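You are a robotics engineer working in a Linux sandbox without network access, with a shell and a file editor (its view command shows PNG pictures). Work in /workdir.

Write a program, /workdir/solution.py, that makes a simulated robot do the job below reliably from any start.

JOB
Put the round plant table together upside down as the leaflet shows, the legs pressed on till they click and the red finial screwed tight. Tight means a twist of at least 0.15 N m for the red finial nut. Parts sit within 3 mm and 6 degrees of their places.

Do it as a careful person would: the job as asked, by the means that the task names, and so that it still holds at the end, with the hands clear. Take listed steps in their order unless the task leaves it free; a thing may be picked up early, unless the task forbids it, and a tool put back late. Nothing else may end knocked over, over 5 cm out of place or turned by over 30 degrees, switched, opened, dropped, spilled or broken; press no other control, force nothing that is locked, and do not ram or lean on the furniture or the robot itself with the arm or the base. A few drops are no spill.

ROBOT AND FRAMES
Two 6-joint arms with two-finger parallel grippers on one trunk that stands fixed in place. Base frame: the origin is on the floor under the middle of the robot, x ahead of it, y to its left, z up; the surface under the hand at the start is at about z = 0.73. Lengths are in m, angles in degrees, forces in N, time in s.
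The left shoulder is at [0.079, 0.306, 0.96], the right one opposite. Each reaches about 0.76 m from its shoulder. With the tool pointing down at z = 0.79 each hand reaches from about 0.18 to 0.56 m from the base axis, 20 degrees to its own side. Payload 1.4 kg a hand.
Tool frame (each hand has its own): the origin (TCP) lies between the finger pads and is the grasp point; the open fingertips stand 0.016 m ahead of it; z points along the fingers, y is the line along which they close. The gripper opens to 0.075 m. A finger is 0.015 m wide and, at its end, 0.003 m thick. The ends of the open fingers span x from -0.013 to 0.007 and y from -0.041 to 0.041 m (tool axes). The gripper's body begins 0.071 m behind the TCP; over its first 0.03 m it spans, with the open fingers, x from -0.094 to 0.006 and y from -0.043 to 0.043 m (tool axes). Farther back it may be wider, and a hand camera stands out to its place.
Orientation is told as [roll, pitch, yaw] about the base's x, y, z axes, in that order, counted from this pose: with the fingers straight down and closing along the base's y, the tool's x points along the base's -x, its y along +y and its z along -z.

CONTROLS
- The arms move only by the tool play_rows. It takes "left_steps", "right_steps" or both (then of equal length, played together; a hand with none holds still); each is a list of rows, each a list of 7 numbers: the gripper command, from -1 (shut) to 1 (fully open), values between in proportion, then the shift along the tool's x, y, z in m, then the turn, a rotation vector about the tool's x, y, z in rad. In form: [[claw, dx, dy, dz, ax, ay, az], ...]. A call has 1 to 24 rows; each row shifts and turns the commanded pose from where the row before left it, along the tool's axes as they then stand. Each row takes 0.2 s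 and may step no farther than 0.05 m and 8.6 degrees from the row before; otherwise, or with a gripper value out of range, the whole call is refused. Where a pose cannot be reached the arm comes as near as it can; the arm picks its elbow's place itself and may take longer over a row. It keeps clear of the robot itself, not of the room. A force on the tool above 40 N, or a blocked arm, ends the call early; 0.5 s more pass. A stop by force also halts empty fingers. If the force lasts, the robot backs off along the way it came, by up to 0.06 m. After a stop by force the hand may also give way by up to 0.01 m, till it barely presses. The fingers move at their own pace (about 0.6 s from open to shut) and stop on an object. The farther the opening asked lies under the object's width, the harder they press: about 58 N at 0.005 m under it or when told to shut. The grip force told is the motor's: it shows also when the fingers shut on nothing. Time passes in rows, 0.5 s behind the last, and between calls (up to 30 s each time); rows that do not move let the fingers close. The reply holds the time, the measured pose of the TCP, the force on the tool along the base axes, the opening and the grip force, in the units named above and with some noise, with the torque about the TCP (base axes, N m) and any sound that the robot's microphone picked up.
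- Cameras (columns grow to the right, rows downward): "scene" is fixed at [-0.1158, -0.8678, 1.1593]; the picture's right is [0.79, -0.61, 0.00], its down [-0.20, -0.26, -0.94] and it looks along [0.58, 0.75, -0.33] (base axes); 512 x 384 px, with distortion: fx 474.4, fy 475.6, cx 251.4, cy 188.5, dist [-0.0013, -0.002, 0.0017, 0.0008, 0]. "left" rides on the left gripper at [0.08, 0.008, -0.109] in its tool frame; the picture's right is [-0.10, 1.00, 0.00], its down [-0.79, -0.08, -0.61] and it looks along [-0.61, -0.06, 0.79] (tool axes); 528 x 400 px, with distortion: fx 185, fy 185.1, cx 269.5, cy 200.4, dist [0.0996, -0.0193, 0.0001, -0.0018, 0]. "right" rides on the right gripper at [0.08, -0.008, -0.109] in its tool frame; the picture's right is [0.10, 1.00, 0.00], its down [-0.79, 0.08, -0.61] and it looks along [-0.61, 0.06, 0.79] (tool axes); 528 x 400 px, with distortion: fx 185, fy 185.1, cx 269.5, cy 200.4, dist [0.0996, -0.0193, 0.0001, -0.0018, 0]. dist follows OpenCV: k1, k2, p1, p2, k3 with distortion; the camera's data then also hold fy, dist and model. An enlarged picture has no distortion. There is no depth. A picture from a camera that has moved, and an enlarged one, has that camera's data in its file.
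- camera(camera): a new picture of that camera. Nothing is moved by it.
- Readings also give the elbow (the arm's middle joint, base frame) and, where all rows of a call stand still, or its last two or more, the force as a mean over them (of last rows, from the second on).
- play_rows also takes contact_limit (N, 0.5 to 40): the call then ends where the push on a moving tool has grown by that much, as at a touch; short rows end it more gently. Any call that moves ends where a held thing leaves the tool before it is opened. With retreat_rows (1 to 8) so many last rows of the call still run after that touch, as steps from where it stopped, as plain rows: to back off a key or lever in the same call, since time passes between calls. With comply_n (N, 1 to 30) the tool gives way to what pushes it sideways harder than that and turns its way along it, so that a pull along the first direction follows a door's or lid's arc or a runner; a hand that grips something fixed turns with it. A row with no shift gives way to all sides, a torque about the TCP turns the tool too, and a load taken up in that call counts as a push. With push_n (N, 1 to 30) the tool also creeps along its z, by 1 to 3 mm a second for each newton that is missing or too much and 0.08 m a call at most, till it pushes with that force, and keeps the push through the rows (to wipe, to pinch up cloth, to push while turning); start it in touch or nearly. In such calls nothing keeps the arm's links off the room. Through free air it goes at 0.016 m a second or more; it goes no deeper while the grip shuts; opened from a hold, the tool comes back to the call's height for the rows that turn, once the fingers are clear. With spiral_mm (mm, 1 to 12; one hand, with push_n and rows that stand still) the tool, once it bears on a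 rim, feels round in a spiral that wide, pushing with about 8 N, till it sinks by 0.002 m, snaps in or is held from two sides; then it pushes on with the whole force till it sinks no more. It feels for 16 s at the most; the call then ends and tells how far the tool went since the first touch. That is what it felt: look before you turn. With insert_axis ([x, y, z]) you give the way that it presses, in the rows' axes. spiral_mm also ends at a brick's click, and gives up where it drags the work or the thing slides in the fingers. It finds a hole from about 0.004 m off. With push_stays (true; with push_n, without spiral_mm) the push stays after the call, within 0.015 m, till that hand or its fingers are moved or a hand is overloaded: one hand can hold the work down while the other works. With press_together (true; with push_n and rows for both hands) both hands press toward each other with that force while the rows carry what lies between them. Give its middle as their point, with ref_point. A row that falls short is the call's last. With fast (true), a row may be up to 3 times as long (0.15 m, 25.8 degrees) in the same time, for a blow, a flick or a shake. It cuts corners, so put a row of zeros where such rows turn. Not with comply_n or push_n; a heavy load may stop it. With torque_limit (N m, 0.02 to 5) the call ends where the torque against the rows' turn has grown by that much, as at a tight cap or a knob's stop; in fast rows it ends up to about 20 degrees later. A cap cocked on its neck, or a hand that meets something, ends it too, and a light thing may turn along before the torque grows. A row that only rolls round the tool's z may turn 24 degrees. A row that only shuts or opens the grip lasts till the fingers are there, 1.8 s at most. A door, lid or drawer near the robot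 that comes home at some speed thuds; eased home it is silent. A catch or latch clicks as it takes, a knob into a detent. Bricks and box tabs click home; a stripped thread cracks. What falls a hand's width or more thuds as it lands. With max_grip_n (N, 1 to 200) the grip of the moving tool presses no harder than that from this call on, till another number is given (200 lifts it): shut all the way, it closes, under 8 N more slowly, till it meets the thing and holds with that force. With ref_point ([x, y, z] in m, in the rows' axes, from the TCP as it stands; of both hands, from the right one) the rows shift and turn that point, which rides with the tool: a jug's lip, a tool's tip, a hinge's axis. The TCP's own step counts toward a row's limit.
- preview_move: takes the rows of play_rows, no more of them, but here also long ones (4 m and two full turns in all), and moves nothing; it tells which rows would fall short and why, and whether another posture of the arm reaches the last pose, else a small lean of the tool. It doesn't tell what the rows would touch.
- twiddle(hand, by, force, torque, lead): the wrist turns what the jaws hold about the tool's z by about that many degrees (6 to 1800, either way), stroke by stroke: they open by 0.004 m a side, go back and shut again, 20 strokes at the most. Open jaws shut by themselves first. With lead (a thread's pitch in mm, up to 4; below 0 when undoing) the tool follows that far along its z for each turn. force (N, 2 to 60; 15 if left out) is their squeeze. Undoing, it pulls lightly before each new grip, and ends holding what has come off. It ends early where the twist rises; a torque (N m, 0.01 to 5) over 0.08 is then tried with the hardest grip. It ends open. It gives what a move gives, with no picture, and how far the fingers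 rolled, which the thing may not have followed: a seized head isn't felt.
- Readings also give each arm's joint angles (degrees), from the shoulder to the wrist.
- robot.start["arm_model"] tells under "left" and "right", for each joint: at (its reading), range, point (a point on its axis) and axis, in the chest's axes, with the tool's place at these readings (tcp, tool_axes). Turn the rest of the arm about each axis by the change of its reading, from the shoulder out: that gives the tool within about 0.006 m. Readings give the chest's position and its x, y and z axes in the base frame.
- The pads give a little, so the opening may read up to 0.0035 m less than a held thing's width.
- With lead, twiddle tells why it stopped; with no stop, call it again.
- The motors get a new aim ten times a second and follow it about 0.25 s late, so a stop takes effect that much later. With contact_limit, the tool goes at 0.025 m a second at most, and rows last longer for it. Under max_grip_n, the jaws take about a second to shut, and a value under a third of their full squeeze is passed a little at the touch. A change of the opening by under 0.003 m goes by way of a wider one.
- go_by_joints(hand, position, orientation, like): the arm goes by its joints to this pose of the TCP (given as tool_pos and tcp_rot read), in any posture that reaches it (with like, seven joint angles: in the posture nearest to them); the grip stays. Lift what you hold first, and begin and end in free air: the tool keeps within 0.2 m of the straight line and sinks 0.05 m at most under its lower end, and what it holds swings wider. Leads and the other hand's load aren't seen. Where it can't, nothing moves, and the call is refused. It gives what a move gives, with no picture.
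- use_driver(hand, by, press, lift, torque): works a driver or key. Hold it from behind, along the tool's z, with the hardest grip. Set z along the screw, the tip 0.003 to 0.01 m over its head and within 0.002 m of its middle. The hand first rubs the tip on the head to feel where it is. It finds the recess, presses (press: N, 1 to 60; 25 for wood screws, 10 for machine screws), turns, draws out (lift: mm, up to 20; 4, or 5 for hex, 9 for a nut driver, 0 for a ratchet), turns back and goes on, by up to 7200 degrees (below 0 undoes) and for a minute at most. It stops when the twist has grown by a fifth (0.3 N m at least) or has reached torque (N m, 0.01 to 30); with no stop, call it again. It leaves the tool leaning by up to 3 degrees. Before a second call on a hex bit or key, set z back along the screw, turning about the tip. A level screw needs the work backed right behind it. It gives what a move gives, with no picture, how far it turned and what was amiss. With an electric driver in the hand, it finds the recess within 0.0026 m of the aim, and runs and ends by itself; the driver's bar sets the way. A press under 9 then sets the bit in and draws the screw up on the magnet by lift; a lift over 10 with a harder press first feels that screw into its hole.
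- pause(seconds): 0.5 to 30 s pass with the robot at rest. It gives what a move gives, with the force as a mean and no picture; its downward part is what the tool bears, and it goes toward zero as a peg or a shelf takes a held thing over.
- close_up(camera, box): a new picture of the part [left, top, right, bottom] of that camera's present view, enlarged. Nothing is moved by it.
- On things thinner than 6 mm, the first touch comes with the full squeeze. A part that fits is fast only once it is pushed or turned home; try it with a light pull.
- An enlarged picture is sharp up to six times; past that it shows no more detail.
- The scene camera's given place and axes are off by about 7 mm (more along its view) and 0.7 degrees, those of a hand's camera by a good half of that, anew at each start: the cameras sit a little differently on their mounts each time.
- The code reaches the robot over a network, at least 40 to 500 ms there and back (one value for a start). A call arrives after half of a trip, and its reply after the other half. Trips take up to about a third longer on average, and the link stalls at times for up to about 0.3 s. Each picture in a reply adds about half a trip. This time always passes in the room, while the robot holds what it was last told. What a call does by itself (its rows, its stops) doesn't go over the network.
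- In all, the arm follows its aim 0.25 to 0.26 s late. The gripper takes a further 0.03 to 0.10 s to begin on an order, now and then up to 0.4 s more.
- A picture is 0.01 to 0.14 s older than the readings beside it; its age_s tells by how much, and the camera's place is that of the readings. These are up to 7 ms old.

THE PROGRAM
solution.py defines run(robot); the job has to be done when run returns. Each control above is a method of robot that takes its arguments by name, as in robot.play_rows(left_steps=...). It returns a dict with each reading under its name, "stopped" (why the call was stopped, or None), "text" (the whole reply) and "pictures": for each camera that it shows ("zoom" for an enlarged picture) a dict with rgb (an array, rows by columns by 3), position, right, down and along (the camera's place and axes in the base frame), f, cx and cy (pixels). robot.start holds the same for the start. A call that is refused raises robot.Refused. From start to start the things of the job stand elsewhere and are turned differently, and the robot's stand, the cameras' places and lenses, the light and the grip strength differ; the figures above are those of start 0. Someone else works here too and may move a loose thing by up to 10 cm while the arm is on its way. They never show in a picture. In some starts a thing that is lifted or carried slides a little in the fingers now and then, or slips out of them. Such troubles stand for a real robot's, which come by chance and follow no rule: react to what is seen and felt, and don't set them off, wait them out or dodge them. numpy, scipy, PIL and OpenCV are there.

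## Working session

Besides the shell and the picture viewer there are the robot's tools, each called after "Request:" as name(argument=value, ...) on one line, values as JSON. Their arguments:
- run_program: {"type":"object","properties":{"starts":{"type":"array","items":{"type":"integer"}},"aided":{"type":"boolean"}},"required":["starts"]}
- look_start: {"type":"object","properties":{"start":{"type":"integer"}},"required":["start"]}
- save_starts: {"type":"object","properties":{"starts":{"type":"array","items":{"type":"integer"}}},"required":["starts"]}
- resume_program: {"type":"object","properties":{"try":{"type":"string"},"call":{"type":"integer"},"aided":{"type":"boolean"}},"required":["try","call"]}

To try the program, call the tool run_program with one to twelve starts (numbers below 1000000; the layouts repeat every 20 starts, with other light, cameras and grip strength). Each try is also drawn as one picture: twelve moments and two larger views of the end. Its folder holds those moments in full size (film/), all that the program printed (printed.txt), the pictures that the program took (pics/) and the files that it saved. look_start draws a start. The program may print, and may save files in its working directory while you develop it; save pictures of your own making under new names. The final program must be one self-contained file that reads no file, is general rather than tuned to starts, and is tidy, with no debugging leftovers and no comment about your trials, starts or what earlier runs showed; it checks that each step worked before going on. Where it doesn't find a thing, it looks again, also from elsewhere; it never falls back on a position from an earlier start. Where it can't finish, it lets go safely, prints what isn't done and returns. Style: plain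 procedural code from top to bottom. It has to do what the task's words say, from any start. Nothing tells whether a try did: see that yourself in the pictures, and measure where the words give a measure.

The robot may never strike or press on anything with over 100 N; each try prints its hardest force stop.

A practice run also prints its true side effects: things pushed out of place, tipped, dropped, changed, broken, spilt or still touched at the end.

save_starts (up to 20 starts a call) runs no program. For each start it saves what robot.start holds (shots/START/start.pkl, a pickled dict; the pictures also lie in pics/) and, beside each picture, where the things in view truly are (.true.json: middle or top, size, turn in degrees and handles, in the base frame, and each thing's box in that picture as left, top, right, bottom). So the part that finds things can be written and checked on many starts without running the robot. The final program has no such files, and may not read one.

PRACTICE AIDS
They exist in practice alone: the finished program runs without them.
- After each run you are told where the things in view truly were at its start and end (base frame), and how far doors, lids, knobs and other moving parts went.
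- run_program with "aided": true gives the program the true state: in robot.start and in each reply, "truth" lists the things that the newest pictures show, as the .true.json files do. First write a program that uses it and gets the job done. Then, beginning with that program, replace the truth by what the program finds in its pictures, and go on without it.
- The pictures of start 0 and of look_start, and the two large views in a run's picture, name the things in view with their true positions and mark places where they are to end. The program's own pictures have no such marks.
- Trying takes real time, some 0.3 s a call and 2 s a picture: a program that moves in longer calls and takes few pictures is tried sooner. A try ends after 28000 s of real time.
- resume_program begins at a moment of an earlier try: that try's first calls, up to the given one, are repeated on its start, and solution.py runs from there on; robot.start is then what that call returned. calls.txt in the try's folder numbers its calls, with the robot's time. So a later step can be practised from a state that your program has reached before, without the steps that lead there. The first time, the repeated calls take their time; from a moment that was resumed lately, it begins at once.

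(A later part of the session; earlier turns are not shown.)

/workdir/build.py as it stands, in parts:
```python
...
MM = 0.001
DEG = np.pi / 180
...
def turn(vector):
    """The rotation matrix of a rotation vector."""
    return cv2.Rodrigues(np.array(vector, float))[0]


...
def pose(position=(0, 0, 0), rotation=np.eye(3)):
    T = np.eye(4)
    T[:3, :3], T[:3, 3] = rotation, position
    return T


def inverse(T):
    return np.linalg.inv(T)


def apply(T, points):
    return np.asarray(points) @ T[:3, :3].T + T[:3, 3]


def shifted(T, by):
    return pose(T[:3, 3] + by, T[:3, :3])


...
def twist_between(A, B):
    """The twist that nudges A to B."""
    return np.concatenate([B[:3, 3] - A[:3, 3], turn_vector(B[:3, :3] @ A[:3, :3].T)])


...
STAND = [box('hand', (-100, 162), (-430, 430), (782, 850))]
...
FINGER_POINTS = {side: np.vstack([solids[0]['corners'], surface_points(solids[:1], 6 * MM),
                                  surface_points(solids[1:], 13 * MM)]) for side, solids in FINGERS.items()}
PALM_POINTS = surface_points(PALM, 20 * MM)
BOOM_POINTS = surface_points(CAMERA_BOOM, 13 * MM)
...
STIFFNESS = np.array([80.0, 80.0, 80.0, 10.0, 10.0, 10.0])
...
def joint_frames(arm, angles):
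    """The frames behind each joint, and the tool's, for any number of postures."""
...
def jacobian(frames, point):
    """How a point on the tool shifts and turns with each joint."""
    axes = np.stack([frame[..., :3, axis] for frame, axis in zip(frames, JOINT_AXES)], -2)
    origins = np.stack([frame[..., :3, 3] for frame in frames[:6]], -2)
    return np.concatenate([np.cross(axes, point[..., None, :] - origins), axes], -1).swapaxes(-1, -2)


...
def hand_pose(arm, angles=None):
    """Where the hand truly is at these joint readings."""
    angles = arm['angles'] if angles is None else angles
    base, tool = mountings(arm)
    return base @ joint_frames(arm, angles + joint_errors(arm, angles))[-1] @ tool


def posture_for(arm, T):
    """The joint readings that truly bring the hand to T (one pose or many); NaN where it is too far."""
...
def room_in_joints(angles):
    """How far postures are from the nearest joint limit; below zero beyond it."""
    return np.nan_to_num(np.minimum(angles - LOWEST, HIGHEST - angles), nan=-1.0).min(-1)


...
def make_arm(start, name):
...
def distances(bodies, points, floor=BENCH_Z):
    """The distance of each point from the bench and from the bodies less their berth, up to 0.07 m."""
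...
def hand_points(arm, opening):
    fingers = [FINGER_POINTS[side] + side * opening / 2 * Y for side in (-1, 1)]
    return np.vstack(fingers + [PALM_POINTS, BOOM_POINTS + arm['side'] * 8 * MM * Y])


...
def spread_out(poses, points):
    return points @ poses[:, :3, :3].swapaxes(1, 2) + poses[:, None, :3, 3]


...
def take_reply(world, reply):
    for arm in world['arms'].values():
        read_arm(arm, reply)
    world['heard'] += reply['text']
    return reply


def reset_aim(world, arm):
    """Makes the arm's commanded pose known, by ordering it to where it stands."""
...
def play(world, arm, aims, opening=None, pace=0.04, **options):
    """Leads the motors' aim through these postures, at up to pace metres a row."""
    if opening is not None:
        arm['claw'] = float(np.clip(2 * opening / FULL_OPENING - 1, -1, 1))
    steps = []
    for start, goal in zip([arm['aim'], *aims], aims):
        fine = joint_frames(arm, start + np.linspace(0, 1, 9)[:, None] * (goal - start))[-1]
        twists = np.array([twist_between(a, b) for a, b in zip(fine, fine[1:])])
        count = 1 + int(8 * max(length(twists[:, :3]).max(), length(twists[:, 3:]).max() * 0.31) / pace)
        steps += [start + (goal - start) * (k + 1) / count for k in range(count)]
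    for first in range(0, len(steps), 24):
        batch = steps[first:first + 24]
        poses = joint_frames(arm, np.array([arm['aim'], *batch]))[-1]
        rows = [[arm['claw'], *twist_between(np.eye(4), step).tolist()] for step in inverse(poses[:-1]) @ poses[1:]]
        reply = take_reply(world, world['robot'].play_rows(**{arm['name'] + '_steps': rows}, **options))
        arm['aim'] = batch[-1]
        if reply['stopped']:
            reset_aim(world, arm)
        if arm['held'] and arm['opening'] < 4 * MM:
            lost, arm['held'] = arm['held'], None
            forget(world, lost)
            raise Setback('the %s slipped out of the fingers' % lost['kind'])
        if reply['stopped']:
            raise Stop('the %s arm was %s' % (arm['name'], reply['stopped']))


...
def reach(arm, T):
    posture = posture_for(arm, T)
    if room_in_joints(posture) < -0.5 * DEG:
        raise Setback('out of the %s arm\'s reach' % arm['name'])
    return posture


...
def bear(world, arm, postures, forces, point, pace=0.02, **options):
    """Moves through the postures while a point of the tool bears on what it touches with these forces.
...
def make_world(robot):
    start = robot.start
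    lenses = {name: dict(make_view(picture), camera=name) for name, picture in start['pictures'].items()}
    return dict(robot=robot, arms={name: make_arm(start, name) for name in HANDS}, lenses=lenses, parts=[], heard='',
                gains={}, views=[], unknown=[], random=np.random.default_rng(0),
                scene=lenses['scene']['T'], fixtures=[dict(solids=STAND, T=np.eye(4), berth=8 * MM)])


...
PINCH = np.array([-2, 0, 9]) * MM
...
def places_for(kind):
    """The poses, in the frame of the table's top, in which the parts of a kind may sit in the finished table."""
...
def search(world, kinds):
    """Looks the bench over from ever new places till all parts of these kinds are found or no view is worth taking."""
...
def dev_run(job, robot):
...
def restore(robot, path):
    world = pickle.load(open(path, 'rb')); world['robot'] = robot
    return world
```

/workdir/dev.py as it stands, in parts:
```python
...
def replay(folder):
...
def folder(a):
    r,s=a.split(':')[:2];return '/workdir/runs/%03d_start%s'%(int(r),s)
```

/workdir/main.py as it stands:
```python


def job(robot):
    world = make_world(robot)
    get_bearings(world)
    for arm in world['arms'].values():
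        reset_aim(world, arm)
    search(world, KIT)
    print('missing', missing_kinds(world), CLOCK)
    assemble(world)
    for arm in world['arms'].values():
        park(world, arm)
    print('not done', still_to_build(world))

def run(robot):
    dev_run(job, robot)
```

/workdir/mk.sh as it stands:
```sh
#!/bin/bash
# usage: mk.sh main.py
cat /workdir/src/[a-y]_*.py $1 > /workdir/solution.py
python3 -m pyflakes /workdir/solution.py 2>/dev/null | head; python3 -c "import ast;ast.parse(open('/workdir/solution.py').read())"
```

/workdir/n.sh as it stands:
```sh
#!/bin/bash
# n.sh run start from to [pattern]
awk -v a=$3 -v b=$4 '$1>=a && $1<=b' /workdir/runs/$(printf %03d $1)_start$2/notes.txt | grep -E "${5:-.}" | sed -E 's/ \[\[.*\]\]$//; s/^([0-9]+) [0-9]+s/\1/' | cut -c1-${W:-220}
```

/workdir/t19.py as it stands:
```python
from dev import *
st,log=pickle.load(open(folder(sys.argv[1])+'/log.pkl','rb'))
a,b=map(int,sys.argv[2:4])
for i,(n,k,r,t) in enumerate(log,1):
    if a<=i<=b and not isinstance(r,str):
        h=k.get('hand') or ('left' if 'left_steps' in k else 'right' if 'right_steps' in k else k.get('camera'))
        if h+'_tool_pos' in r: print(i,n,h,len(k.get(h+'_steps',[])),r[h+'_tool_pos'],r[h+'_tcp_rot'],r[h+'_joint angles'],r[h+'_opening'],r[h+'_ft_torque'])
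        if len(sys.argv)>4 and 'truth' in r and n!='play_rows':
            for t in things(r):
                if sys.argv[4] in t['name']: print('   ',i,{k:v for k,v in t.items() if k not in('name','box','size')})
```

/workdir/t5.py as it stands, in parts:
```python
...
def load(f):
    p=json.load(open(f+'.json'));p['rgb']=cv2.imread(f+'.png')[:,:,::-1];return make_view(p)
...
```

```bash
cd /workdir && export OMP_NUM_THREADS=1 && cat > t20.py <<'E'
from dev import *
a,b=map(int,sys.argv[2:4])
for o in replay(folder(sys.argv[1])):
    if a<=o['i']<=b and o['name']=='play_rows': print(o['i'],o['hand'],len(o['aims']),'aim',o['aim']/DEG,'ang',o['angles']/DEG,'lead',(o['aim']-o['angles'])/DEG)
E
python3 t20.py 13:10 44 64; python3 - <<'E'
import pickle
st,log=pickle.load(open('/workdir/runs/013_start10/log.pkl','rb'))
print(st['arm_model']['right']['range'],st['arm_model']['right']['point'][0],st['chest position'])
for i in (52,53,54,56): print(i,log[i-1][1],log[i-1][2]['text'][:700] if i==54 else '')
E
tail -5 runs/013_start10/printed.txt
```

```text
45 right 1 aim [ 33.23  55.64 -26.41  61.68  -3.41 -57.47] ang [ 32.78  62.73 -34.65  67.11  -2.22 -58.19] lead [ 0.44 -7.09  8.24 -5.43 -1.2   0.71]
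46 right 1 aim [ 33.07  56.18 -27.53  62.11  -3.06 -57.45] ang [ 32.79  62.71 -34.77  67.    -2.02 -58.2 ] lead [ 0.28 -6.54  7.24 -4.9  -1.04  0.75]
47 right 1 aim [ 33.    56.13 -27.44  62.    -3.36 -57.25] ang [ 32.84  62.77 -34.78  67.09  -2.17 -58.07] lead [ 0.16 -6.64  7.34 -5.08 -1.19  0.82]
48 right 1 aim [ 32.98  56.19 -27.54  62.15  -3.01 -57.57] ang [ 32.75  62.77 -34.78  67.25  -2.04 -58.21] lead [ 0.22 -6.58  7.24 -5.1  -0.97  0.63]
49 right 1 aim [ 32.93  56.14 -27.44  62.14  -3.37 -57.25] ang [ 32.72  62.74 -34.74  67.12  -2.15 -57.98] lead [ 0.21 -6.61  7.31 -4.98 -1.21  0.73]
50 right 1 aim [ 32.89  56.21 -27.58  62.21  -3.   -58.8 ] ang [ 32.75  62.75 -34.75  67.22  -2.01 -58.61] lead [ 0.13 -6.54  7.17 -5.   -1.   -0.19]
51 right 1 aim [ 32.87  56.12 -27.42  62.11  -3.35 -57.26] ang [ 32.72  62.77 -34.78  67.13  -2.11 -57.97] lead [ 0.15 -6.65  7.36 -5.02 -1.24  0.71]
52 right 7 aim [ 33.39  59.07 -25.84  59.95  -3.86 -57.05] ang [ 33.19  62.99 -34.7   66.89  -2.54 -57.73] lead [ 0.2  -3.92  8.86 -6.94 -1.32  0.68]
53 right 4 aim [ 33.65  58.55 -26.52  59.89  -2.94 -58.2 ] ang [ 33.17  62.81 -34.48  66.72  -2.3  -58.11] lead [ 0.49 -4.26  7.96 -6.83 -0.65 -0.09]
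54 right 1 aim [ 33.23  62.28 -34.12  66.39  -2.31 -57.96] ang [ 32.91  67.02 -42.59  73.29  -2.19 -58.03] lead [ 0.32 -4.74  8.47 -6.9  -0.12  0.07]
56 right 1 aim [ 32.98  66.49 -42.22  72.95  -2.21 -57.89] ang [ 32.84  72.09 -52.29  80.5   -2.18 -58.09] lead [ 0.13 -5.6  10.07 -7.55 -0.03  0.2 ]
57 right 1 aim [ 32.98  66.49 -42.22  72.95  -2.21 -57.89] ang [ 32.89  73.49 -52.39  80.11  -2.2  -58.06] lead [ 0.08 -7.   10.17 -7.16 -0.01  0.17]
59 right 11 aim [  5.04  21.72  24.4   38.4    0.37 -95.75] ang [ 32.06  68.54 -56.46  87.22   4.81 -66.35] lead [-27.01 -46.82  80.86 -48.82  -4.44 -29.4 ]
63 right 2 aim [  6.31  27.92  15.61  46.67  -1.48 -93.55] ang [ 32.05  68.57 -56.3   87.22   4.82 -66.3 ] lead [-25.74 -40.64  71.91 -40.55  -6.3  -27.25]
[[-148.0, 173.0], [-88.0, 118.0], [0.0, 0.0], [2.0, 175.0], [-88.0, 88.0], [2.0, 178.0], [-118.0, 118.0]] [0.06, -0.3, -0.0409] [-0.0001, 0.0001, 0.9599]
52 {'right_steps': [[-1.0, -0.002830633704046903, -0.0016697412248720678, 0.010653122517852998, -0.0414414011581797, 0.018432470601708308, -0.005024611440120467], [-1.0, -0.0002665837764079526, -0.0006242399171448865, -0.002159007675235025, 0.0040617062849242986, -0.0025910933653800344, 0.0002476503042380752], [-1.0, -0.0002665837764079526, -0.0006242399171448865, -0.002159007675235247, 0.0040617062849243055, -0.002591093365380032, 0.0002476503042379924], [-1.0, 0.0, 5.551115123125783e-17, 0.0, 0.0, 0.0, 0.0], [-1.0, 0.001488265714898851, 0.004775823807273538, 0.002022398934736991, 0.04191501560208287, -0.002862109590147362, -0.0005417911281783746], [-1.0, 0.0010077754313359, 0.0035462260388937628, 0.010219822718316673, -0.018916592716089014, 0.009702428584013762, -0.0014987168506669702], [-1.0, 0.0010392974446440661, 0.0035548241728080576, 0.010219444331240779, -0.01891923508978285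, 0.00970410220926004, -0.0014535383562123711]]} 
53 {'right_steps': [[-1.0, -0.004384683312398718, -0.005597873618849003, -0.011986586217300865, 0.03295073579340587, -0.01927666179988923, -0.021910951698414012], [-1.0, -0.0016488304746995197, -6.880282241822355e-05, -0.0005629411354205471, -0.009712045739758784, -0.0040855318988189185, -0.0004237913017092157], [-1.0, -0.0005143691351327806, 0.0025639966620129573, 0.00634986143377092, -0.012825199152789575, -0.0021574699341578843, -0.0005741044843393877], [-1.0, 0.0, -5.551115123125783e-17, 0.0, 0.0, 0.0, 0.0]]} 
54 {'right_steps': [[-1.0, 0.00035109488269538525, -0.0023701625724226183, -0.002534262354306427, -0.0452427425620957, 0.0147236268420937, 0.009210059407892364]]} clock: 72.0
left_tool_pos: [0.1915, 0.4876, 1.0033]
left_tcp_rot: [0.0, -0.7, 54.9]
left_wrist_force: [1.0, 0.2, -0.7]
left_ft_torque: [0.06, 0.0, -0.04]
left_opening: 0.075
left_grip_force: 0.1
left_joint angles: [-54.9, -0.3, 0.0, 99.5, 80.1, 90.0, 0.0]
left_elbow: [0.071, 0.3148, 1.224]
right_tool_pos: [0.4663, -0.0887, 0.783]
right_tcp_rot: [5.4, 5.9, 91.4]
right_wrist_force: [-5.2, -4.6, 4.8]
right_ft_torque: [0.27, -0.11, -0.02]
right_opening: 0.0122
right_grip_force: 59.2
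right_joint angles: [32.9, 67.0, 0.0, 47.4, 73.3, 92.2, -58.0]
right_elbow: [0.2811, -0.1569, 1.063]
right joints allow a turn about the tool's z of: [180.0, -60.0]
chest position: [-0.0002, 0.0001, 0.9599]
chest axe
56 {'right_steps': [[-1.0, 0.0011048542916785586, -0.001589917763824833, -0.0013968615233883597, -0.04080174183131424, 0.022865776681439336, 0.003905648678421686]]} 
Setback: the rail is not where it was
Setback: the rail is not where it was
Setback: the rail is not where it was
not done ['rail', 'rail', 'rail', 'leg', 'leg', 'leg', 'leg', 'lower', 'upper', 'nut', 'foot', 'foot', 'foot', 'foot']
calls 74 pics 25 real 208 cpu 12
```

```bash
cd /workdir && export OMP_NUM_THREADS=1 && python3 t20.py 13:10 0 44 | sed -E 's/ +/ /g' | cut -c1-170 | head -24; W=200 ./n.sh 13 10 0 44 TEXT; python3 - <<'E'
import pickle,numpy as np
for s in range(20):
    st=pickle.load(open(f'/workdir/shots/{s}/start.pkl','rb'))
    print(s,st['arm_model']['right']['point'][0],st['arm_model']['left']['point'][0],st['chest position'],st['chest axes'][0])
E
```

```text
5 right 14 aim [-16.62 35.8 -20.22 81.67 6.43 76.85] ang [-16.47 35.19 -19.93 81.48 5.97 76.33] lead [-0.15 0.61 -0.3 0.19 0.46 0.52]
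7 right 18 aim [ 40.2 48.03 -48.02 75.73 -14.59 16.76] ang [ 40. 47.64 -48.66 76.32 -13.99 17.41] lead [ 0.2 0.39 0.65 -0.59 -0.6 -0.65]
9 left 9 aim [55.2 -0.8 9.45 80.5 -0.6 -0.35] ang [54.65 -0.02 9.81 80.02 0.17 0.07] lead [ 0.55 -0.78 -0.36 0.48 -0.77 -0.42]
10 right 14 aim [-23.18 -0.97 56.25 34.42 6.91 12.87] ang [-22.82 -0.01 55.43 34.74 6.28 13.27] lead [-0.36 -0.96 0.83 -0.33 0.63 -0.4 ]
13 right 2 aim [-26.19 -4.87 58.9 32.95 9.76 10.02] ang [-22.89 -0.03 55.44 34.71 6.34 13.19] lead [-3.3 -4.84 3.46 -1.75 3.42 -3.17]
16 right 5 aim [-20.94 -2.69 66.47 18.79 5.02 16.13] ang [-18.92 1.23 63.2 21.18 3.19 17.69] lead [-2.02 -3.92 3.27 -2.39 1.82 -1.56]
17 right 1 aim [-21.02 2.51 64.03 20.52 6.37 15.02] ang [-19.11 5.6 61.69 22.51 3.61 17.31] lead [-1.91 -3.1 2.34 -1.98 2.76 -2.29]
18 right 1 aim [-21.29 -2.25 66.8 17.79 6.56 15.03] ang [-18.87 2.02 63.42 20.51 3.59 17.28] lead [-2.43 -4.28 3.38 -2.71 2.97 -2.24]
19 right 4 aim [-20.79 6.33 68.08 9.89 6.73 15.45] ang [-18.86 8.76 65.06 13.09 3.58 17.28] lead [-1.92 -2.43 3.01 -3.21 3.15 -1.83]
20 right 1 aim [-20.68 6.38 65.97 11.66 6.66 15.3 ] ang [-18.96 9.27 63.48 14.18 3.58 17.28] lead [-1.72 -2.89 2.48 -2.52 3.07 -1.98]
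21 right 1 aim [-20.68 6.38 65.97 11.66 6.66 15.3 ] ang [-18.88 9.19 63.52 14.1 3.62 17.33] lead [-1.81 -2.81 2.44 -2.43 3.03 -2.03]
22 right 5 aim [-19.12 -2.76 59.68 28.15 4.5 16.88] ang [-16.91 2.41 57.37 29.08 2.66 18.66] lead [-2.21 -5.17 2.3 -0.93 1.84 -1.78]
24 right 19 aim [ 33.44 55.55 -30.48 66.55 -3.16 -58.33] ang [ 33.03 62. -37.78 70.5 -1.38 -58.41] lead [ 0.41 -6.45 7.31 -3.95 -1.78 0.07]
26 right 2 aim [ 33.38 54.42 -25.44 60.99 -3.24 -57.46] ang [ 33.1 60.49 -32.98 65.54 -1.88 -57.9 ] lead [ 0.29 -6.07 7.54 -4.55 -1.36 0.44]
27 right 1 aim [ 33.28 54.14 -24.8 60.38 -3.41 -57.63] ang [ 32.92 60.44 -32.76 65.41 -1.9 -57.94] lead [ 0.37 -6.3 7.97 -5.03 -1.51 0.32]
28 right 1 aim [ 33.14 54.17 -24.87 60.43 -3.46 -57.76] ang [ 32.84 60.44 -32.77 65.4 -1.9 -57.93] lead [ 0.3 -6.27 7.9 -4.97 -1.56 0.18]
29 right 1 aim [ 33.04 54.18 -24.89 60.45 -3.48 -57.84] ang [ 32.82 60.41 -32.7 65.39 -1.94 -57.99] lead [ 0.23 -6.23 7.81 -4.95 -1.54 0.15]
31 right 1 aim [ 32.96 57.78 -30.58 64.59 -3.76 -57.92] ang [ 32.88 63.12 -37.58 69.48 -2.1 -58.1 ] lead [ 0.08 -5.33 7. -4.89 -1.66 0.18]
32 right 1 aim [ 32.93 55.72 -26.64 61.47 -3.77 -57.49] ang [ 32.85 61.83 -35.29 67.39 -2.13 -57.9 ] lead [ 0.08 -6.11 8.65 -5.93 -1.64 0.42]
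33 right 1 aim [ 32.9 55.93 -27.07 61.56 -3.77 -57.65] ang [ 32.81 61.75 -35.16 67.3 -2.08 -58.02] lead [ 0.09 -5.83 8.09 -5.75 -1.68 0.38]
34 right 1 aim [ 32.86 55.96 -27.15 61.62 -3.73 -57.8 ] ang [ 32.83 61.76 -35.16 67.3 -2.09 -58.01] lead [ 0.03 -5.8 8.01 -5.68 -1.64 0.22]
35 right 1 aim [ 32.84 55.96 -27.14 61.62 -3.74 -57.9 ] ang [ 32.83 61.74 -35.11 67.26 -2.09 -58.02] lead [ 0.01 -5.77 7.96 -5.64 -1.65 0.12]
36 right 1 aim [ 32.83 55.97 -27.15 61.62 -3.74 -57.97] ang [ 32.83 61.74 -35.11 67.26 -2.09 -58.02] lead [-0. -5.77 7.96 -5.64 -1.65 0.05]
37 right 1 aim [ 32.82 55.97 -27.15 61.62 -3.74 -58.02] ang [ 32.83 61.74 -35.11 67.26 -2.09 -58.02] lead [-0.01 -5.77 7.96 -5.64 -1.65 -0. ]
13 TEXT play_rows None [right hand out of reach, approached as far as the arm can: row 1 (row 1: the arm would meet the robot's body; short by 0.004 m and 4.0 degrees)]
0 [0.06, -0.3, -0.0409] [0.06, 0.3, -0.0409] [0.0001, -0.0, 0.9602] [1.0, -0.0004, 0.0]
1 [0.06, -0.3, -0.0409] [0.06, 0.3, -0.0409] [0.0001, 0.0, 0.96] [1.0, -0.0004, 0.0]
2 [0.06, -0.3, -0.0409] [0.06, 0.3, -0.0409] [-0.0001, -0.0001, 0.96] [1.0, -0.0004, 0.0]
3 [0.06, -0.3, -0.0409] [0.06, 0.3, -0.0409] [-0.0, 0.0, 0.9599] [1.0, -0.0004, 0.0]
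4 [0.06, -0.3, -0.0409] [0.06, 0.3, -0.0409] [-0.0001, -0.0001, 0.9599] [1.0, -0.0004, 0.0]
5 [0.06, -0.3, -0.0409] [0.06, 0.3, -0.0409] [-0.0002, 0.0001, 0.9598] [1.0, -0.0004, 0.0]
6 [0.06, -0.3, -0.0409] [0.06, 0.3, -0.0409] [-0.0, 0.0002, 0.9599] [1.0, -0.0004, 0.0]
7 [0.06, -0.3, -0.0409] [0.06, 0.3, -0.0409] [0.0, 0.0, 0.9601] [1.0, -0.0004, 0.0]
8 [0.06, -0.3, -0.0409] [0.06, 0.3, -0.0409] [-0.0, -0.0001, 0.9602] [1.0, -0.0004, 0.0]
9 [0.06, -0.3, -0.0409] [0.06, 0.3, -0.0409] [-0.0001, -0.0001, 0.9601] [1.0, -0.0004, 0.0]
10 [0.06, -0.3, -0.0409] [0.06, 0.3, -0.0409] [-0.0001, 0.0001, 0.9599] [1.0, -0.0004, 0.0]
11 [0.06, -0.3, -0.0409] [0.06, 0.3, -0.0409] [-0.0001, -0.0, 0.9601] [1.0, -0.0004, 0.0]
12 [0.06, -0.3, -0.0409] [0.06, 0.3, -0.0409] [-0.0, 0.0002, 0.9599] [1.0, 0.0, 0.0]
13 [0.06, -0.3, -0.0409] [0.06, 0.3, -0.0409] [-0.0001, -0.0, 0.9599] [1.0, 0.0, 0.0]
14 [0.06, -0.3, -0.0409] [0.06, 0.3, -0.0409] [0.0001, 0.0, 0.96] [1.0, -0.0004, 0.0]
15 [0.06, -0.3, -0.0409] [0.06, 0.3, -0.0409] [0.0001, -0.0, 0.96] [1.0, -0.0004, 0.0]
16 [0.06, -0.3, -0.0409] [0.06, 0.3, -0.0409] [-0.0001, 0.0001, 0.96] [1.0, -0.0004, 0.0]
17 [0.06, -0.3, -0.0409] [0.06, 0.3, -0.0409] [-0.0, 0.0001, 0.9601] [1.0, -0.0004, 0.0]
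18 [0.06, -0.3, -0.0409] [0.06, 0.3, -0.0409] [-0.0, -0.0001, 0.9599] [1.0, -0.0004, 0.0]
19 [0.06, -0.3, -0.0409] [0.06, 0.3, -0.0409] [-0.0, -0.0, 0.96] [1.0, -0.0004, 0.0]
```

```bash
cd /workdir && export OMP_NUM_THREADS=1 && python3 t19.py 13:11 284 304 "finial" | cut -c1-170; W=200 ./n.sh 13 11 278 303 "plan|examine|closed|grip|press|home|turned"; python3 t19.py 13:18 386 398 "finial" | cut -c1-170
```

```text
284 play_rows right 1 [0.5872, -0.044, 0.7479] [-2.3, -37.4, 64.0] [22.1, 65.8, 0.0, 61.0, 22.2, 67.9, -34.9] 0.0368 [0.03, -0.01, 0.09]
285 play_rows right 1 [0.584, -0.0457, 0.7465] [-1.9, -36.5, 63.6] [22.2, 65.7, 0.0, 61.1, 23.1, 68.4, -34.9] 0.0368 [0.0, 0.06, 0.04]
286 play_rows right 1 [0.5834, -0.0455, 0.746] [-1.8, -36.4, 63.6] [22.2, 65.7, 0.0, 61.0, 23.2, 68.3, -35.0] 0.0238 [0.06, 0.01, 0.03]
287 play_rows right 6 [0.5815, -0.0461, 0.7848] [-1.7, -36.4, 63.6] [22.2, 61.2, 0.0, 60.6, 28.2, 68.3, -35.0] 0.0238 [0.03, -0.06, 0.01]
    288 {'centre': [0.582, -0.041, 0.777], 'yaw': 179.0, 'tilt': 0, 'foot_top_z': [0.768, 0.786]}
289 play_rows right 11 [0.4042, -0.0972, 0.9609] [-0.3, -37.2, 107.4] [21.1, 25.3, 0.0, 79.6, 72.0, 52.9, -85.1] 0.0238 [-0.04, -0.03, -0.01]
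    290 {'centre': [0.401, -0.093, 0.953], 'yaw': -135.0, 'tilt': 1, 'foot_top_z': [0.943, 0.962]}
291 play_rows right 4 [0.4069, -0.0968, 0.9338] [-1.3, -37.0, 107.9] [21.1, 25.6, 0.0, 85.4, 65.0, 53.2, -85.0] 0.0238 [0.02, 0.04, 0.0]
    292 {'centre': [0.404, -0.093, 0.926], 'yaw': -135.0, 'tilt': 1, 'foot_top_z': [0.917, 0.935]}
293 play_rows right 2 [0.4105, -0.1059, 0.9343] [-0.2, -45.5, 106.1] [16.3, 27.1, 0.0, 85.6, 66.8, 44.5, -89.4] 0.0238 [-0.06, -0.06, -0.07]
294 play_rows right 1 [0.4113, -0.1068, 0.9338] [-0.3, -45.1, 106.1] [16.3, 27.0, 0.0, 85.6, 66.7, 44.9, -89.4] 0.0238 [0.05, 0.03, -0.02]
295 play_rows right 6 [0.4105, -0.1056, 0.9246] [0.6, -45.0, 106.2] [16.6, 28.3, 0.0, 85.7, 66.5, 45.0, -90.1] 0.0238 [-0.02, 0.04, -0.01]
296 play_rows right 22 [0.3905, -0.0845, 0.9217] [-4.4, -43.3, -39.9] [45.2, 28.4, 0.0, 85.9, 67.2, 133.5, 87.4] 0.0238 [-0.02, -0.05, -0.01]
297 play_rows right 1 [0.3905, -0.0848, 0.9223] [-4.5, -43.4, -39.9] [45.2, 28.3, 0.0, 85.8, 67.3, 133.6, 87.4] 0.0238 [0.02, -0.03, -0.01]
    298 {'centre': [0.396, -0.085, 0.917], 'yaw': 75.0, 'tilt': 8, 'foot_top_z': [0.906, 0.928]}
299 play_rows right 1 [0.3909, -0.0846, 0.9226] [-4.3, -43.4, -40.0] [45.2, 28.3, 0.0, 85.8, 67.3, 133.6, 87.4] 0.0418 [0.01, 0.0, 0.0]
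300 play_rows right 24 [0.4115, -0.1055, 0.9288] [0.7, -45.4, 106.3] [16.4, 28.6, 0.0, 84.4, 68.0, 44.6, -90.7] 0.0418 [-0.13, 0.03, -0.04]
301 play_rows right 1 [0.4113, -0.1077, 0.9259] [0.7, -43.2, 107.1] [16.9, 28.7, 0.0, 84.3, 68.2, 46.8, -91.0] 0.0418 [0.02, 0.04, -0.01]
302 play_rows right 1 [0.4118, -0.106, 0.9265] [1.2, -44.6, 106.0] [16.6, 28.9, 0.0, 84.3, 67.9, 45.4, -90.3] 0.0418 [-0.07, -0.03, 0.03]
303 play_rows right 1 [0.4117, -0.1062, 0.9254] [1.6, -44.6, 105.7] [16.6, 29.1, 0.0, 84.2, 67.9, 45.4, -90.2] 0.0 [-0.07, -0.03, 0.01]
    304 {'centre': [0.397, -0.079, 0.914], 'yaw': 75.0, 'tilt': 22, 'foot_top_z': [0.899, 0.929]}
278 plan nut 2.88 3
281 examine nut <582.7 -45.5 730.2 yaw -0.1 tilt 4.7> -> <583.8 -44.4 728.8 yaw 0.0 tilt 0.2> True 0.923 63.7 0.963 0 1 0 [0.748 1.21 1.21 1.01 0.825 0.841 0.518 0.287 0.84]
282   home 0 (-1.1 -2.3 2.9) 0.524
283   home 0 (0.5 -4.2 0.8) 1.74
284   home 1 (3.6 1.5 2.4) 2.09
285   home 2 (0.6 -0.2 0.8) 0.599
286 closed 23.8 60 [-0.1 0.2 0.6|-1.73 -0.82 -0.50]
288 grip [-1.1 0.1 0.0|-0.84 -1.59 0.63] [0.885] 41.6 23.8
288 plan nut 1.3 1
291   home 0 (-0.5 -0.2 0.4) 0.165
292 grip [-5.2 0.5 10.1|1.21 7.77 -1.14] [0.725 0.789] 37.9 23.8
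292   home 0 (-2.4 6.9 -1.0) 11.2
293   home 1 (-0.4 0.9 0.7) 1.53
294   home 2 (0.3 -0.0 0.2) 0.632
295 press 1 (-0.0 -0.0 -1.0) [(0.3 -0.1 1.4)] (1.7 0.1 4.7)
296 turned 0 <-0.6 -1.5 1.5 yaw -149.7 tilt 0.8> (-2.4 -2.4 2.9)
298 grip [-0.3 -0.0 1.3|0.68 -0.80 -0.65] [0.781] 45.3 23.8
300   home 0 (-0.0 2.2 3.5) 2.08
301   home 1 (0.7 -1.7 0.5) 1.01
302   home 2 (0.1 1.6 1.1) 1.01
386 play_rows right 24 [0.4041, -0.082, 0.9263] [2.3, -15.7, -54.8] [32.7, 28.3, 0.0, 80.1, 68.5, 105.6, 86.7] 0.0239 [0.17, -0.04, 0.13]
387 play_rows right 2 [0.4031, -0.0825, 0.9258] [2.2, -15.8, -62.1] [32.8, 28.8, 0.0, 79.4, 70.8, 105.9, 94.5] 0.0239 [0.18, -0.11, 0.13]
388 play_rows right 1 [0.4032, -0.0825, 0.9267] [2.2, -15.8, -62.1] [32.9, 28.9, 0.0, 79.1, 71.1, 105.9, 94.5] 0.0239 [0.04, -0.04, 0.06]
389 play_rows right 1 [0.4035, -0.0822, 0.9269] [2.3, -15.8, -62.0] [32.9, 28.9, 0.0, 79.1, 71.0, 106.0, 94.5] 0.0418 [0.02, -0.01, -0.01]
390 play_rows right 24 [0.4005, -0.084, 0.9313] [-1.0, -16.9, 111.1] [31.6, 27.6, 0.0, 79.9, 68.3, 73.6, -78.8] 0.0418 [0.03, -0.02, -0.08]
391 play_rows right 2 [0.4001, -0.0844, 0.9318] [-1.1, -16.8, 118.8] [31.5, 28.3, 0.0, 78.8, 70.9, 73.2, -86.8] 0.0418 [-0.01, -0.08, -0.06]
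392 play_rows right 1 [0.4012, -0.0848, 0.9261] [-0.4, -16.8, 119.4] [31.4, 29.3, 0.0, 78.6, 71.1, 73.3, -87.8] 0.0418 [-0.08, 0.02, 0.04]
393 play_rows right 1 [0.401, -0.0855, 0.9265] [-0.2, -16.7, 118.8] [31.4, 29.3, 0.0, 78.6, 71.1, 73.3, -87.2] 0.0418 [-0.04, -0.02, 0.02]
394 play_rows right 1 [0.4013, -0.0855, 0.9264] [-0.2, -16.7, 118.8] [31.3, 29.3, 0.0, 78.6, 71.1, 73.3, -87.2] 0.0239 [-0.01, -0.05, 0.02]
395 play_rows right 24 [0.4013, -0.0848, 0.9268] [-1.1, -17.3, 104.6] [31.4, 26.8, 0.0, 82.2, 64.8, 73.8, -72.2] 0.0239 [-0.01, -0.01, -0.12]
396 go_by_joints right 0 [0.4014, -0.0846, 0.927] [-1.1, -17.3, 104.6] [31.4, 26.8, 0.0, 82.2, 64.7, 73.8, -72.1] 0.0239 [0.0, 0.02, -0.03]
    396 {'centre': [0.404, -0.089, 0.912], 'yaw': -76.0, 'tilt': 1, 'foot_top_z': [0.903, 0.921]}
397 play_rows right 1 [0.4016, -0.0847, 0.9273] [-1.2, -17.2, 104.6] [31.4, 26.7, 0.0, 82.2, 64.7, 73.9, -72.1] 0.0239 [-0.11, 0.25, 0.02]
    398 {'centre': [0.404, -0.089, 0.912], 'yaw': -76.0, 'tilt': 1, 'foot_top_z': [0.902, 0.921]}
```

```bash
cd /workdir && cat > m9.py <<'E'


def job(robot):
    world = restore(robot, '/workdir/runs/013_start18/world_402.pkl')
    take_reply(world, robot.start)
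    arm = world['arms']['right']; arm['claw'] = -1.0
    reset_aim(world, arm)
    T = world['top']['T'] @ places_for('nut')[0]
    hand = hand_pose(arm)
    for a in [0, 6, 12, 18, 24, 18, 12, 8, 4, 0, -3, -6, -9, -12, -15, -18, -21, -24, -28, -32, -36, -42, -50, -60, -75, -90]:
        tool = T @ pose(rotation=turn(a * DEG * Z)) @ inverse(T) @ hand
        try:
            bear(world, arm, [reach(arm, tool)] * 3, 0, PINCH)
        except Stop as e:
            print(e)
        r = robot.log[-1][2]
        J = jacobian(joint_frames(arm, arm['angles']), T[:3, 3])
        w = np.linalg.solve(J.T, (arm['aim'] - arm['angles']) * STIFFNESS)
        tr = robot.camera(camera='right')['truth']
        tr = tr['things'] if isinstance(tr, dict) else tr
        print(a, 'turned %.1f' % (twist_between(hand, hand_pose(arm))[5] / DEG), r['right_ft_torque'], 'spring %.2f' % w[5], [(t['yaw'], t['centre'][2]) for t in tr if 'finial' in t['name'] or 'table top' in t['name']], [l for l in r['text'].split('\n') if 'heard' in l])

def run(robot):
    dev_run(job, robot)
E
./mk.sh m9.py; sed -n 396,400p runs/013_start18/calls.txt | cut -c1-150
```

```text
396 562.6 s go_by_joints
397 563.4 s play_rows
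398 563.4 s close_up
399 564.5 s play_rows
400 565.4 s play_rows
```

Request:
resume_program(try="013_start18", call=397, aided=true)

```text
start 18: the program ran to its end; ended at 602 s after 53 calls; force stops 0; side effects: stand finial is still touched; picture: runs/014_start18/film.png
truly, at the start (base frame, m): walnut apron rail middle [0.574, -0.234, 0.75], turned 121.0 degrees; walnut bun foot middle [0.315, 0.303, 0.749], turned -40.0 degrees; walnut apron rail middle [0.42, -0.463, 0.754], turned 90.0 degrees; walnut bun foot middle [0.58, 0.099, 0.74], turned -23.0 degrees; walnut apron rail middle [0.431, -0.346, 0.754], turned 110.0 degrees; walnut bun foot middle [0.332, 0.232, 0.749], turned -105.0 degrees; walnut apron rail middle [0.487, -0.364, 0.754], turned 83.0 degrees; walnut bun foot middle [0.582, -0.069, 0.74], turned 32.0 degrees; stretcher with the stud middle [0.548, -0.436, 0.748], turned -77.0 degrees; stretcher with the middle hole middle [0.305, -0.355, 0.753], turned -90.0 degrees; turned table leg middle [0.49, 0.265, 0.817], turned -90.0 degrees; turned table leg middle [0.49, 0.203, 0.817], turned -90.0 degrees; turned table leg middle [0.49, 0.141, 0.817], turned -90.0 degrees; turned table leg middle [0.49, 0.079, 0.817], turned -90.0 degrees; red finial nut middle [0.443, 0.089, 0.748], turned -161.0 degrees; round plant table top middle [0.405, -0.09, 0.755], turned -90.0 degrees
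truly, at the end (base frame, m): walnut apron rail middle [0.385, -0.033, 0.77], turned 18.0 degrees; walnut bun foot middle [0.315, 0.303, 0.749], turned -40.0 degrees; walnut apron rail middle [0.46, -0.071, 0.77], turned 108.0 degrees; walnut bun foot middle [0.58, 0.099, 0.74], turned -23.0 degrees; walnut apron rail middle [0.422, -0.147, 0.77], turned -163.0 degrees; walnut bun foot middle [0.332, 0.232, 0.749], turned -105.0 degrees; walnut apron rail middle [0.346, -0.108, 0.77], turned -73.0 degrees; walnut bun foot middle [0.582, -0.069, 0.74], turned 32.0 degrees; stretcher with the stud middle [0.403, -0.09, 0.901], turned -28.0 degrees; stretcher with the middle hole middle [0.403, -0.09, 0.897], turned -118.0 degrees; turned table leg middle [0.364, -0.165, 0.833], turned -162.0 degrees; turned table leg middle [0.328, -0.051, 0.833], turned -118.0 degrees; turned table leg middle [0.479, -0.129, 0.833], turned -147.0 degrees; turned table leg middle [0.442, -0.015, 0.833], turned 17.0 degrees; red finial nut middle [0.403, -0.09, 0.912], turned -163.0 degrees; round plant table top middle [0.403, -0.09, 0.755], turned -162.0 degrees
0 turned -0.0 [-0.01, 0.01, 0.02] spring -0.00 [(-76.0, 0.912), (-90.0, 0.755)] []
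6 turned 5.0 [-0.03, -0.05, -0.19] spring 0.47 [(-71.0, 0.912), (-90.0, 0.755)] []
12 turned 11.3 [0.0, -0.03, -0.14] spring 0.63 [(-65.0, 0.912), (-90.0, 0.755)] []
18 turned 17.7 [-0.03, -0.07, -0.12] spring 0.48 [(-58.0, 0.912), (-90.0, 0.755)] []
24 turned 23.4 [0.06, -0.04, -0.09] spring 0.43 [(-53.0, 0.912), (-90.0, 0.755)] []
18 turned 18.7 [-0.07, 0.07, 0.1] spring -0.43 [(-57.0, 0.912), (-90.0, 0.755)] []
12 turned 13.0 [-0.08, 0.1, 0.14] spring -0.44 [(-63.0, 0.912), (-90.0, 0.755)] []
8 turned 9.1 [0.02, 0.07, 0.12] spring -0.65 [(-67.0, 0.912), (-90.0, 0.755)] []
4 turned 5.5 [-0.1, 0.13, 0.16] spring -0.58 [(-70.0, 0.912), (-90.0, 0.755)] []
0 turned 1.7 [0.0, 0.08, 0.21] spring -0.76 [(-74.0, 0.912), (-90.0, 0.755)] []
-3 turned -1.2 [0.02, 0.06, 0.27] spring -0.77 [(-77.0, 0.912), (-90.0, 0.755)] []
-6 turned -3.8 [0.04, 0.08, 0.32] spring -0.85 [(-80.0, 0.912), (-90.0, 0.755)] []
-9 turned -6.6 [0.05, 0.08, 0.34] spring -0.92 [(-82.0, 0.912), (-90.0, 0.755)] []
-12 turned -9.9 [0.01, 0.16, 0.34] spring -0.84 [(-86.0, 0.911), (-92.0, 0.755)] []
-15 turned -12.7 [0.05, 0.11, 0.35] spring -0.84 [(-88.0, 0.911), (-94.0, 0.755)] []
-18 turned -15.7 [0.02, 0.1, 0.36] spring -0.71 [(-91.0, 0.912), (-95.0, 0.755)] []
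-21 turned -19.0 [-0.04, 0.21, 0.29] spring -0.66 [(-95.0, 0.912), (-98.0, 0.755)] []
-24 turned -22.1 [0.01, 0.15, 0.3] spring -0.60 [(-98.0, 0.912), (-100.0, 0.755)] []
-28 turned -26.2 [-0.04, 0.11, 0.22] spring -0.54 [(-102.0, 0.912), (-104.0, 0.755)] []
-32 turned -30.1 [0.01, 0.05, 0.27] spring -0.62 [(-106.0, 0.912), (-108.0, 0.755)] []
-36 turned -34.0 [-0.03, 0.1, 0.26] spring -0.65 [(-109.0, 0.912), (-111.0, 0.755)] []
-42 turned -40.1 [0.04, 0.05, 0.33] spring -0.58 [(-116.0, 0.912), (-117.0, 0.755)] []
-50 turned -48.0 [0.04, 0.09, 0.26] spring -0.50 [(-123.0, 0.912), (-125.0, 0.755)] []
-60 turned -58.1 [0.02, 0.07, 0.3] spring -0.43 [(-133.0, 0.912), (-135.0, 0.755)] []
-75 turned -72.6 [0.04, 0.04, 0.37] spring -0.45 [(-148.0, 0.912), (-148.0, 0.755)] []
-90 turned -87.8 [0.07, -0.06, 0.36] spring -0.50 [(-163.0, 0.912), (-162.0, 0.755)] []
calls 53 pics 26 real 142 cpu 0
```

```bash
cd /workdir && cat > m10.py <<'E'


def job(robot):
    import re
    world = make_world(robot)
    arm = world['arms']['right']
    reset_aim(world, arm)
    nom = dict(arm, errors=np.zeros((6, 6)))
    rnd = np.random.default_rng(1); out = []
    here = joint_frames(arm, arm['aim'])[-1]
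    while len(out) < 150:
        R = turn(rnd.uniform(-180, 180) * DEG * Z) @ turn(rnd.uniform(-60, 60) * DEG * Y) @ turn(np.pi * Y)
        p = np.array([0.34, rnd.uniform(-0.55, 0.05), rnd.uniform(0.745, 0.80)])
        Ts = np.array([pose(p - k * 0.008 * X, R) for k in range(21)])
        q = posture_for(nom, Ts)
        ok = room_in_joints(q) > 0
        n = len(list(itertools.takewhile(bool, ok)))
        if n < 5: continue
        pts = hand_points(arm, 0.03)
        d = distances([dict(solids=STAND, T=np.eye(4))], spread_out(Ts[:n], pts), floor=0).min(1)
        if d[0] < 0.04 or d.min() > 0.01: continue
        mid = [joint_frames(arm, arm['aim'] + s * (q[0] - arm['aim']))[-1] for s in (0.33, 0.66)]
        P = np.array([here, *mid, *Ts[:n]])
        rows = [[-0.2, *twist_between(np.eye(4), s).tolist()] for s in inverse(P[:-1]) @ P[1:]]
        text = robot.robot.preview_move(right_steps=rows)['text']
        out.append((Ts[:n], q[:n], d, text))
    pickle.dump(out, open('prev.pkl', 'wb'))
    print(out[0][3][:600])

def run(robot):
    dev_run(job, robot)
E
./mk.sh m10.py
```

```text
(no output)
```

Request:
run_program(starts=[0], aided=true)

```text
start 0: the program ran to its end; ended at 58 s after 151 calls; force stops 0; side effects: none; picture: runs/015_start0/film.png
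truly, at the start (base frame, m): walnut apron rail middle [0.58, -0.478, 0.751], turned 172.0 degrees; walnut bun foot middle [0.243, -0.015, 0.744], turned 17.0 degrees; walnut apron rail middle [0.548, -0.317, 0.754], turned 30.0 degrees; walnut bun foot middle [0.46, 0.361, 0.74], turned 6.0 degrees; walnut apron rail middle [0.443, -0.358, 0.754], turned 175.0 degrees; walnut bun foot middle [0.423, 0.18, 0.749], turned 14.0 degrees; walnut apron rail middle [0.578, -0.417, 0.751], turned 21.0 degrees; walnut bun foot middle [0.594, 0.216, 0.74], turned 19.0 degrees; stretcher with the stud middle [0.37, -0.355, 0.756], turned -90.0 degrees; stretcher with the middle hole middle [0.305, -0.355, 0.753], turned -90.0 degrees; turned table leg middle [0.49, 0.265, 0.817], turned -90.0 degrees; turned table leg middle [0.49, 0.203, 0.817], turned -90.0 degrees; turned table leg middle [0.49, 0.141, 0.817], turned -90.0 degrees; turned table leg middle [0.49, 0.079, 0.817], turned -90.0 degrees; red finial nut middle [0.259, 0.264, 0.748], turned -81.0 degrees; round plant table top middle [0.405, -0.09, 0.755], turned -90.0 degrees
truly, at the end (base frame, m): walnut apron rail middle [0.58, -0.478, 0.751], turned 172.0 degrees; walnut bun foot middle [0.243, -0.015, 0.744], turned 17.0 degrees; walnut apron rail middle [0.548, -0.317, 0.754], turned 30.0 degrees; walnut bun foot middle [0.46, 0.361, 0.74], turned 6.0 degrees; walnut apron rail middle [0.443, -0.358, 0.754], turned 175.0 degrees; walnut bun foot middle [0.423, 0.18, 0.749], turned 14.0 degrees; walnut apron rail middle [0.578, -0.417, 0.751], turned 21.0 degrees; walnut bun foot middle [0.594, 0.216, 0.74], turned 19.0 degrees; stretcher with the stud middle [0.37, -0.355, 0.756], turned -90.0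 degrees; stretcher with the middle hole middle [0.305, -0.355, 0.753], turned -90.0 degrees; turned table leg middle [0.49, 0.265, 0.817], turned -90.0 degrees; turned table leg middle [0.49, 0.203, 0.817], turned -90.0 degrees; turned table leg middle [0.49, 0.141, 0.817], turned -90.0 degrees; turned table leg middle [0.49, 0.079, 0.817], turned -90.0 degrees; red finial nut middle [0.259, 0.264, 0.748], turned -81.0 degrees; round plant table top middle [0.405, -0.09, 0.755], turned -90.0 degrees
right hand would fall short: row 21, 22, 23 (row 21: the arm would meet the robot's body; short by 0.01 m and 0.0 degrees; no clear posture reaches the last pose from here)
calls 1 pics 0 real 97 cpu 1
```

```bash
cd /workdir && export OMP_NUM_THREADS=1 && cat > t21.py <<'E'
from dev import *
import re
out=pickle.load(open('runs/015_start0/prev.pkl','rb'))
arm=make_arm(pickle.load(open('shots/0/start.pkl','rb')),'right');nom=dict(arm,errors=np.zeros((6,6)))
S=[dict(solids=STAND,T=np.eye(4))]
res=[]
for Ts,q,d,text in out:
    m=re.search(r"\(row (\d+): ([^;]*); short by ([\d.]+) m",text)
    if not m: res.append(('none',d[-1]/MM,Ts[-1],q[-1]));continue
    k=int(m[1])-3
    if k<0 or 'body' not in m[2]: print(k,m[2]);continue
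    res.append(('hit',0,shifted(Ts[k],float(m[3])*X),q[k]))
rows=[]
for tag,_,T,q in res:
    sets=[np.vstack([FINGER_POINTS[s]+s*0.0375*Y for s in (-1,1)]),PALM_POINTS,BOOM_POINTS-8*MM*Y]
    ds=[distances(S,apply(T,p),floor=0) for p in sets];j=np.argmin([d.min() for d in ds])
    fr=joint_frames(arm,q)
    rows.append((tag,j,*[round(d.min()/MM) for d in ds],(apply(T,sets[j][ds[j].argmin()])/MM).round(),(sets[j][ds[j].argmin()]/MM).round(),(q/DEG).round()))
for tag in ('hit','none'):
  for j in range(3):
    R=[r for r in rows if r[0]==tag and r[1]==j];print(tag,j,sorted(r[2+j] for r in R))
for r in sorted([r for r in rows if r[0]=='hit'],key=lambda r:-r[2+r[1]])[:22]: print(*r)
E
python3 t21.py
```

```text
hit 0 [-5, -4, -4, -2, -2, -1, -1, -1, -1, -1, -1, -1, -1, 0, 0, 0, 0, 0, 0, 1, 1, 1, 1, 1, 1, 1, 1, 1, 1, 1, 1, 1, 1, 1, 1, 1, 1, 1, 2, 2, 2, 2, 2, 2, 2, 2, 2, 2, 2, 2, 2, 2, 2, 2, 2, 2, 2, 2, 2, 2, 2, 2, 2, 2, 2, 2, 3, 3, 3, 3, 3, 3, 3, 3, 3, 3, 3, 3, 3, 3, 3, 3, 3, 3, 3, 3, 3, 3, 4, 4, 4, 4, 4, 4, 5, 5, 5, 5, 6, 6, 6, 6, 6, 7]
hit 1 [-6, -1, 1, 5, 6, 7, 7, 7]
hit 2 [-8, -3, -2, -1, -1, 0, 1, 1, 2, 2, 2, 2, 2, 3, 3, 4, 4, 5, 5, 6, 8, 8, 14]
none 0 [-3, -1, 1, 2, 2, 3, 4, 5, 5, 6, 7]
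none 1 [5, 7]
none 2 [4, 10]
hit 2 19 22 14 [ 105. -223.  864.] [  96.   -8. -105.] [35.  6. 63. 14. -3. 22.]
hit 2 20 32 8 [153. -78. 858.] [  96.   -8. -105.] [38. 12. 55. 21. -9. 82.]
hit 2 70 49 8 [ 156. -406.  858.] [  96.   -8. -105.] [-46.  23.  44.  20.  -0.   0.]
hit 1 38 7 60 [ 169. -394.  812.] [ -59.  -25. -198.] [-28.  52.  68. -36.  56.  97.]
hit 1 15 7 63 [ 169. -116.  851.] [ -71.   10. -198.] [ 49.  38.  55.  19. -49. -63.]
hit 0 7 19 17 [ 163. -437.  845.] [  6. -62. -52.] [-39.  -3.  63.  14.  -9.  29.]
hit 1 9 7 59 [169. -87. 852.] [ -71.   10. -170.] [ 58.  36.  48.  27. -42. -61.]
hit 0 6 18 70 [ 161. -436.  831.] [-80. -62. -57.] [-37.  14.  56.  20. -12.  95.]
hit 0 6 23 70 [168. -76. 843.] [-77.  60. -47.] [ 36.  28.  51.   2.  52. -79.]
hit 0 6 18 68 [ 168. -421.  853.] [-49. -62. -52.] [-35.   2.  60.  25. -13.  77.]
hit 0 6 9 33 [ 168. -143.  841.] [  6.  62. -52.] [34. -2. 65. 21. -3. 23.]
hit 0 6 22 70 [ 168. -247.  851.] [-64.  59. -43.] [  9.  -4.  64.  32.  12. -99.]
hit 1 19 6 7 [ 165. -201.  856.] [ -22.  -19. -170.] [ 40.  26.  74. -14. -58.  85.]
hit 2 70 70 6 [ 157. -125.  856.] [  96.   -8. -105.] [34. 22. 46. 19. -3. 47.]
hit 1 13 5 63 [166.  86. 855.] [ -58.   25. -170.] [ 72.  61.  -8.  65. -35. -47.]
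hit 2 39 46 5 [ 167. -421.  853.] [ 104.   -8. -125.] [-13.  -6.  69.  10.  25. -53.]
hit 0 5 19 39 [ 163. -435.  820.] [-16. -62. -68.] [-58.  25.  49.  24.  13.  57.]
hit 0 5 17 70 [163.  28. 855.] [-92.  62. -52.] [ 56.  39.  14.  35.  27. -85.]
hit 0 5 20 20 [ 167. -192.  843.] [  6.  62. -52.] [ 28.  -7.  67.  15.   7. -25.]
hit 0 5 23 70 [167. -65. 851.] [-64.  59. -43.] [ 44.  16.  49.  14.  30. -68.]
hit 2 70 70 5 [ 165. -206.  855.] [ 104.   -8. -125.] [34. 19. 51.  8. -3. 14.]
hit 2 14 27 4 [ 166. -408.  852.] [  91.    2. -105.] [ -7.  -1.  70.  14.  12. -57.]
```

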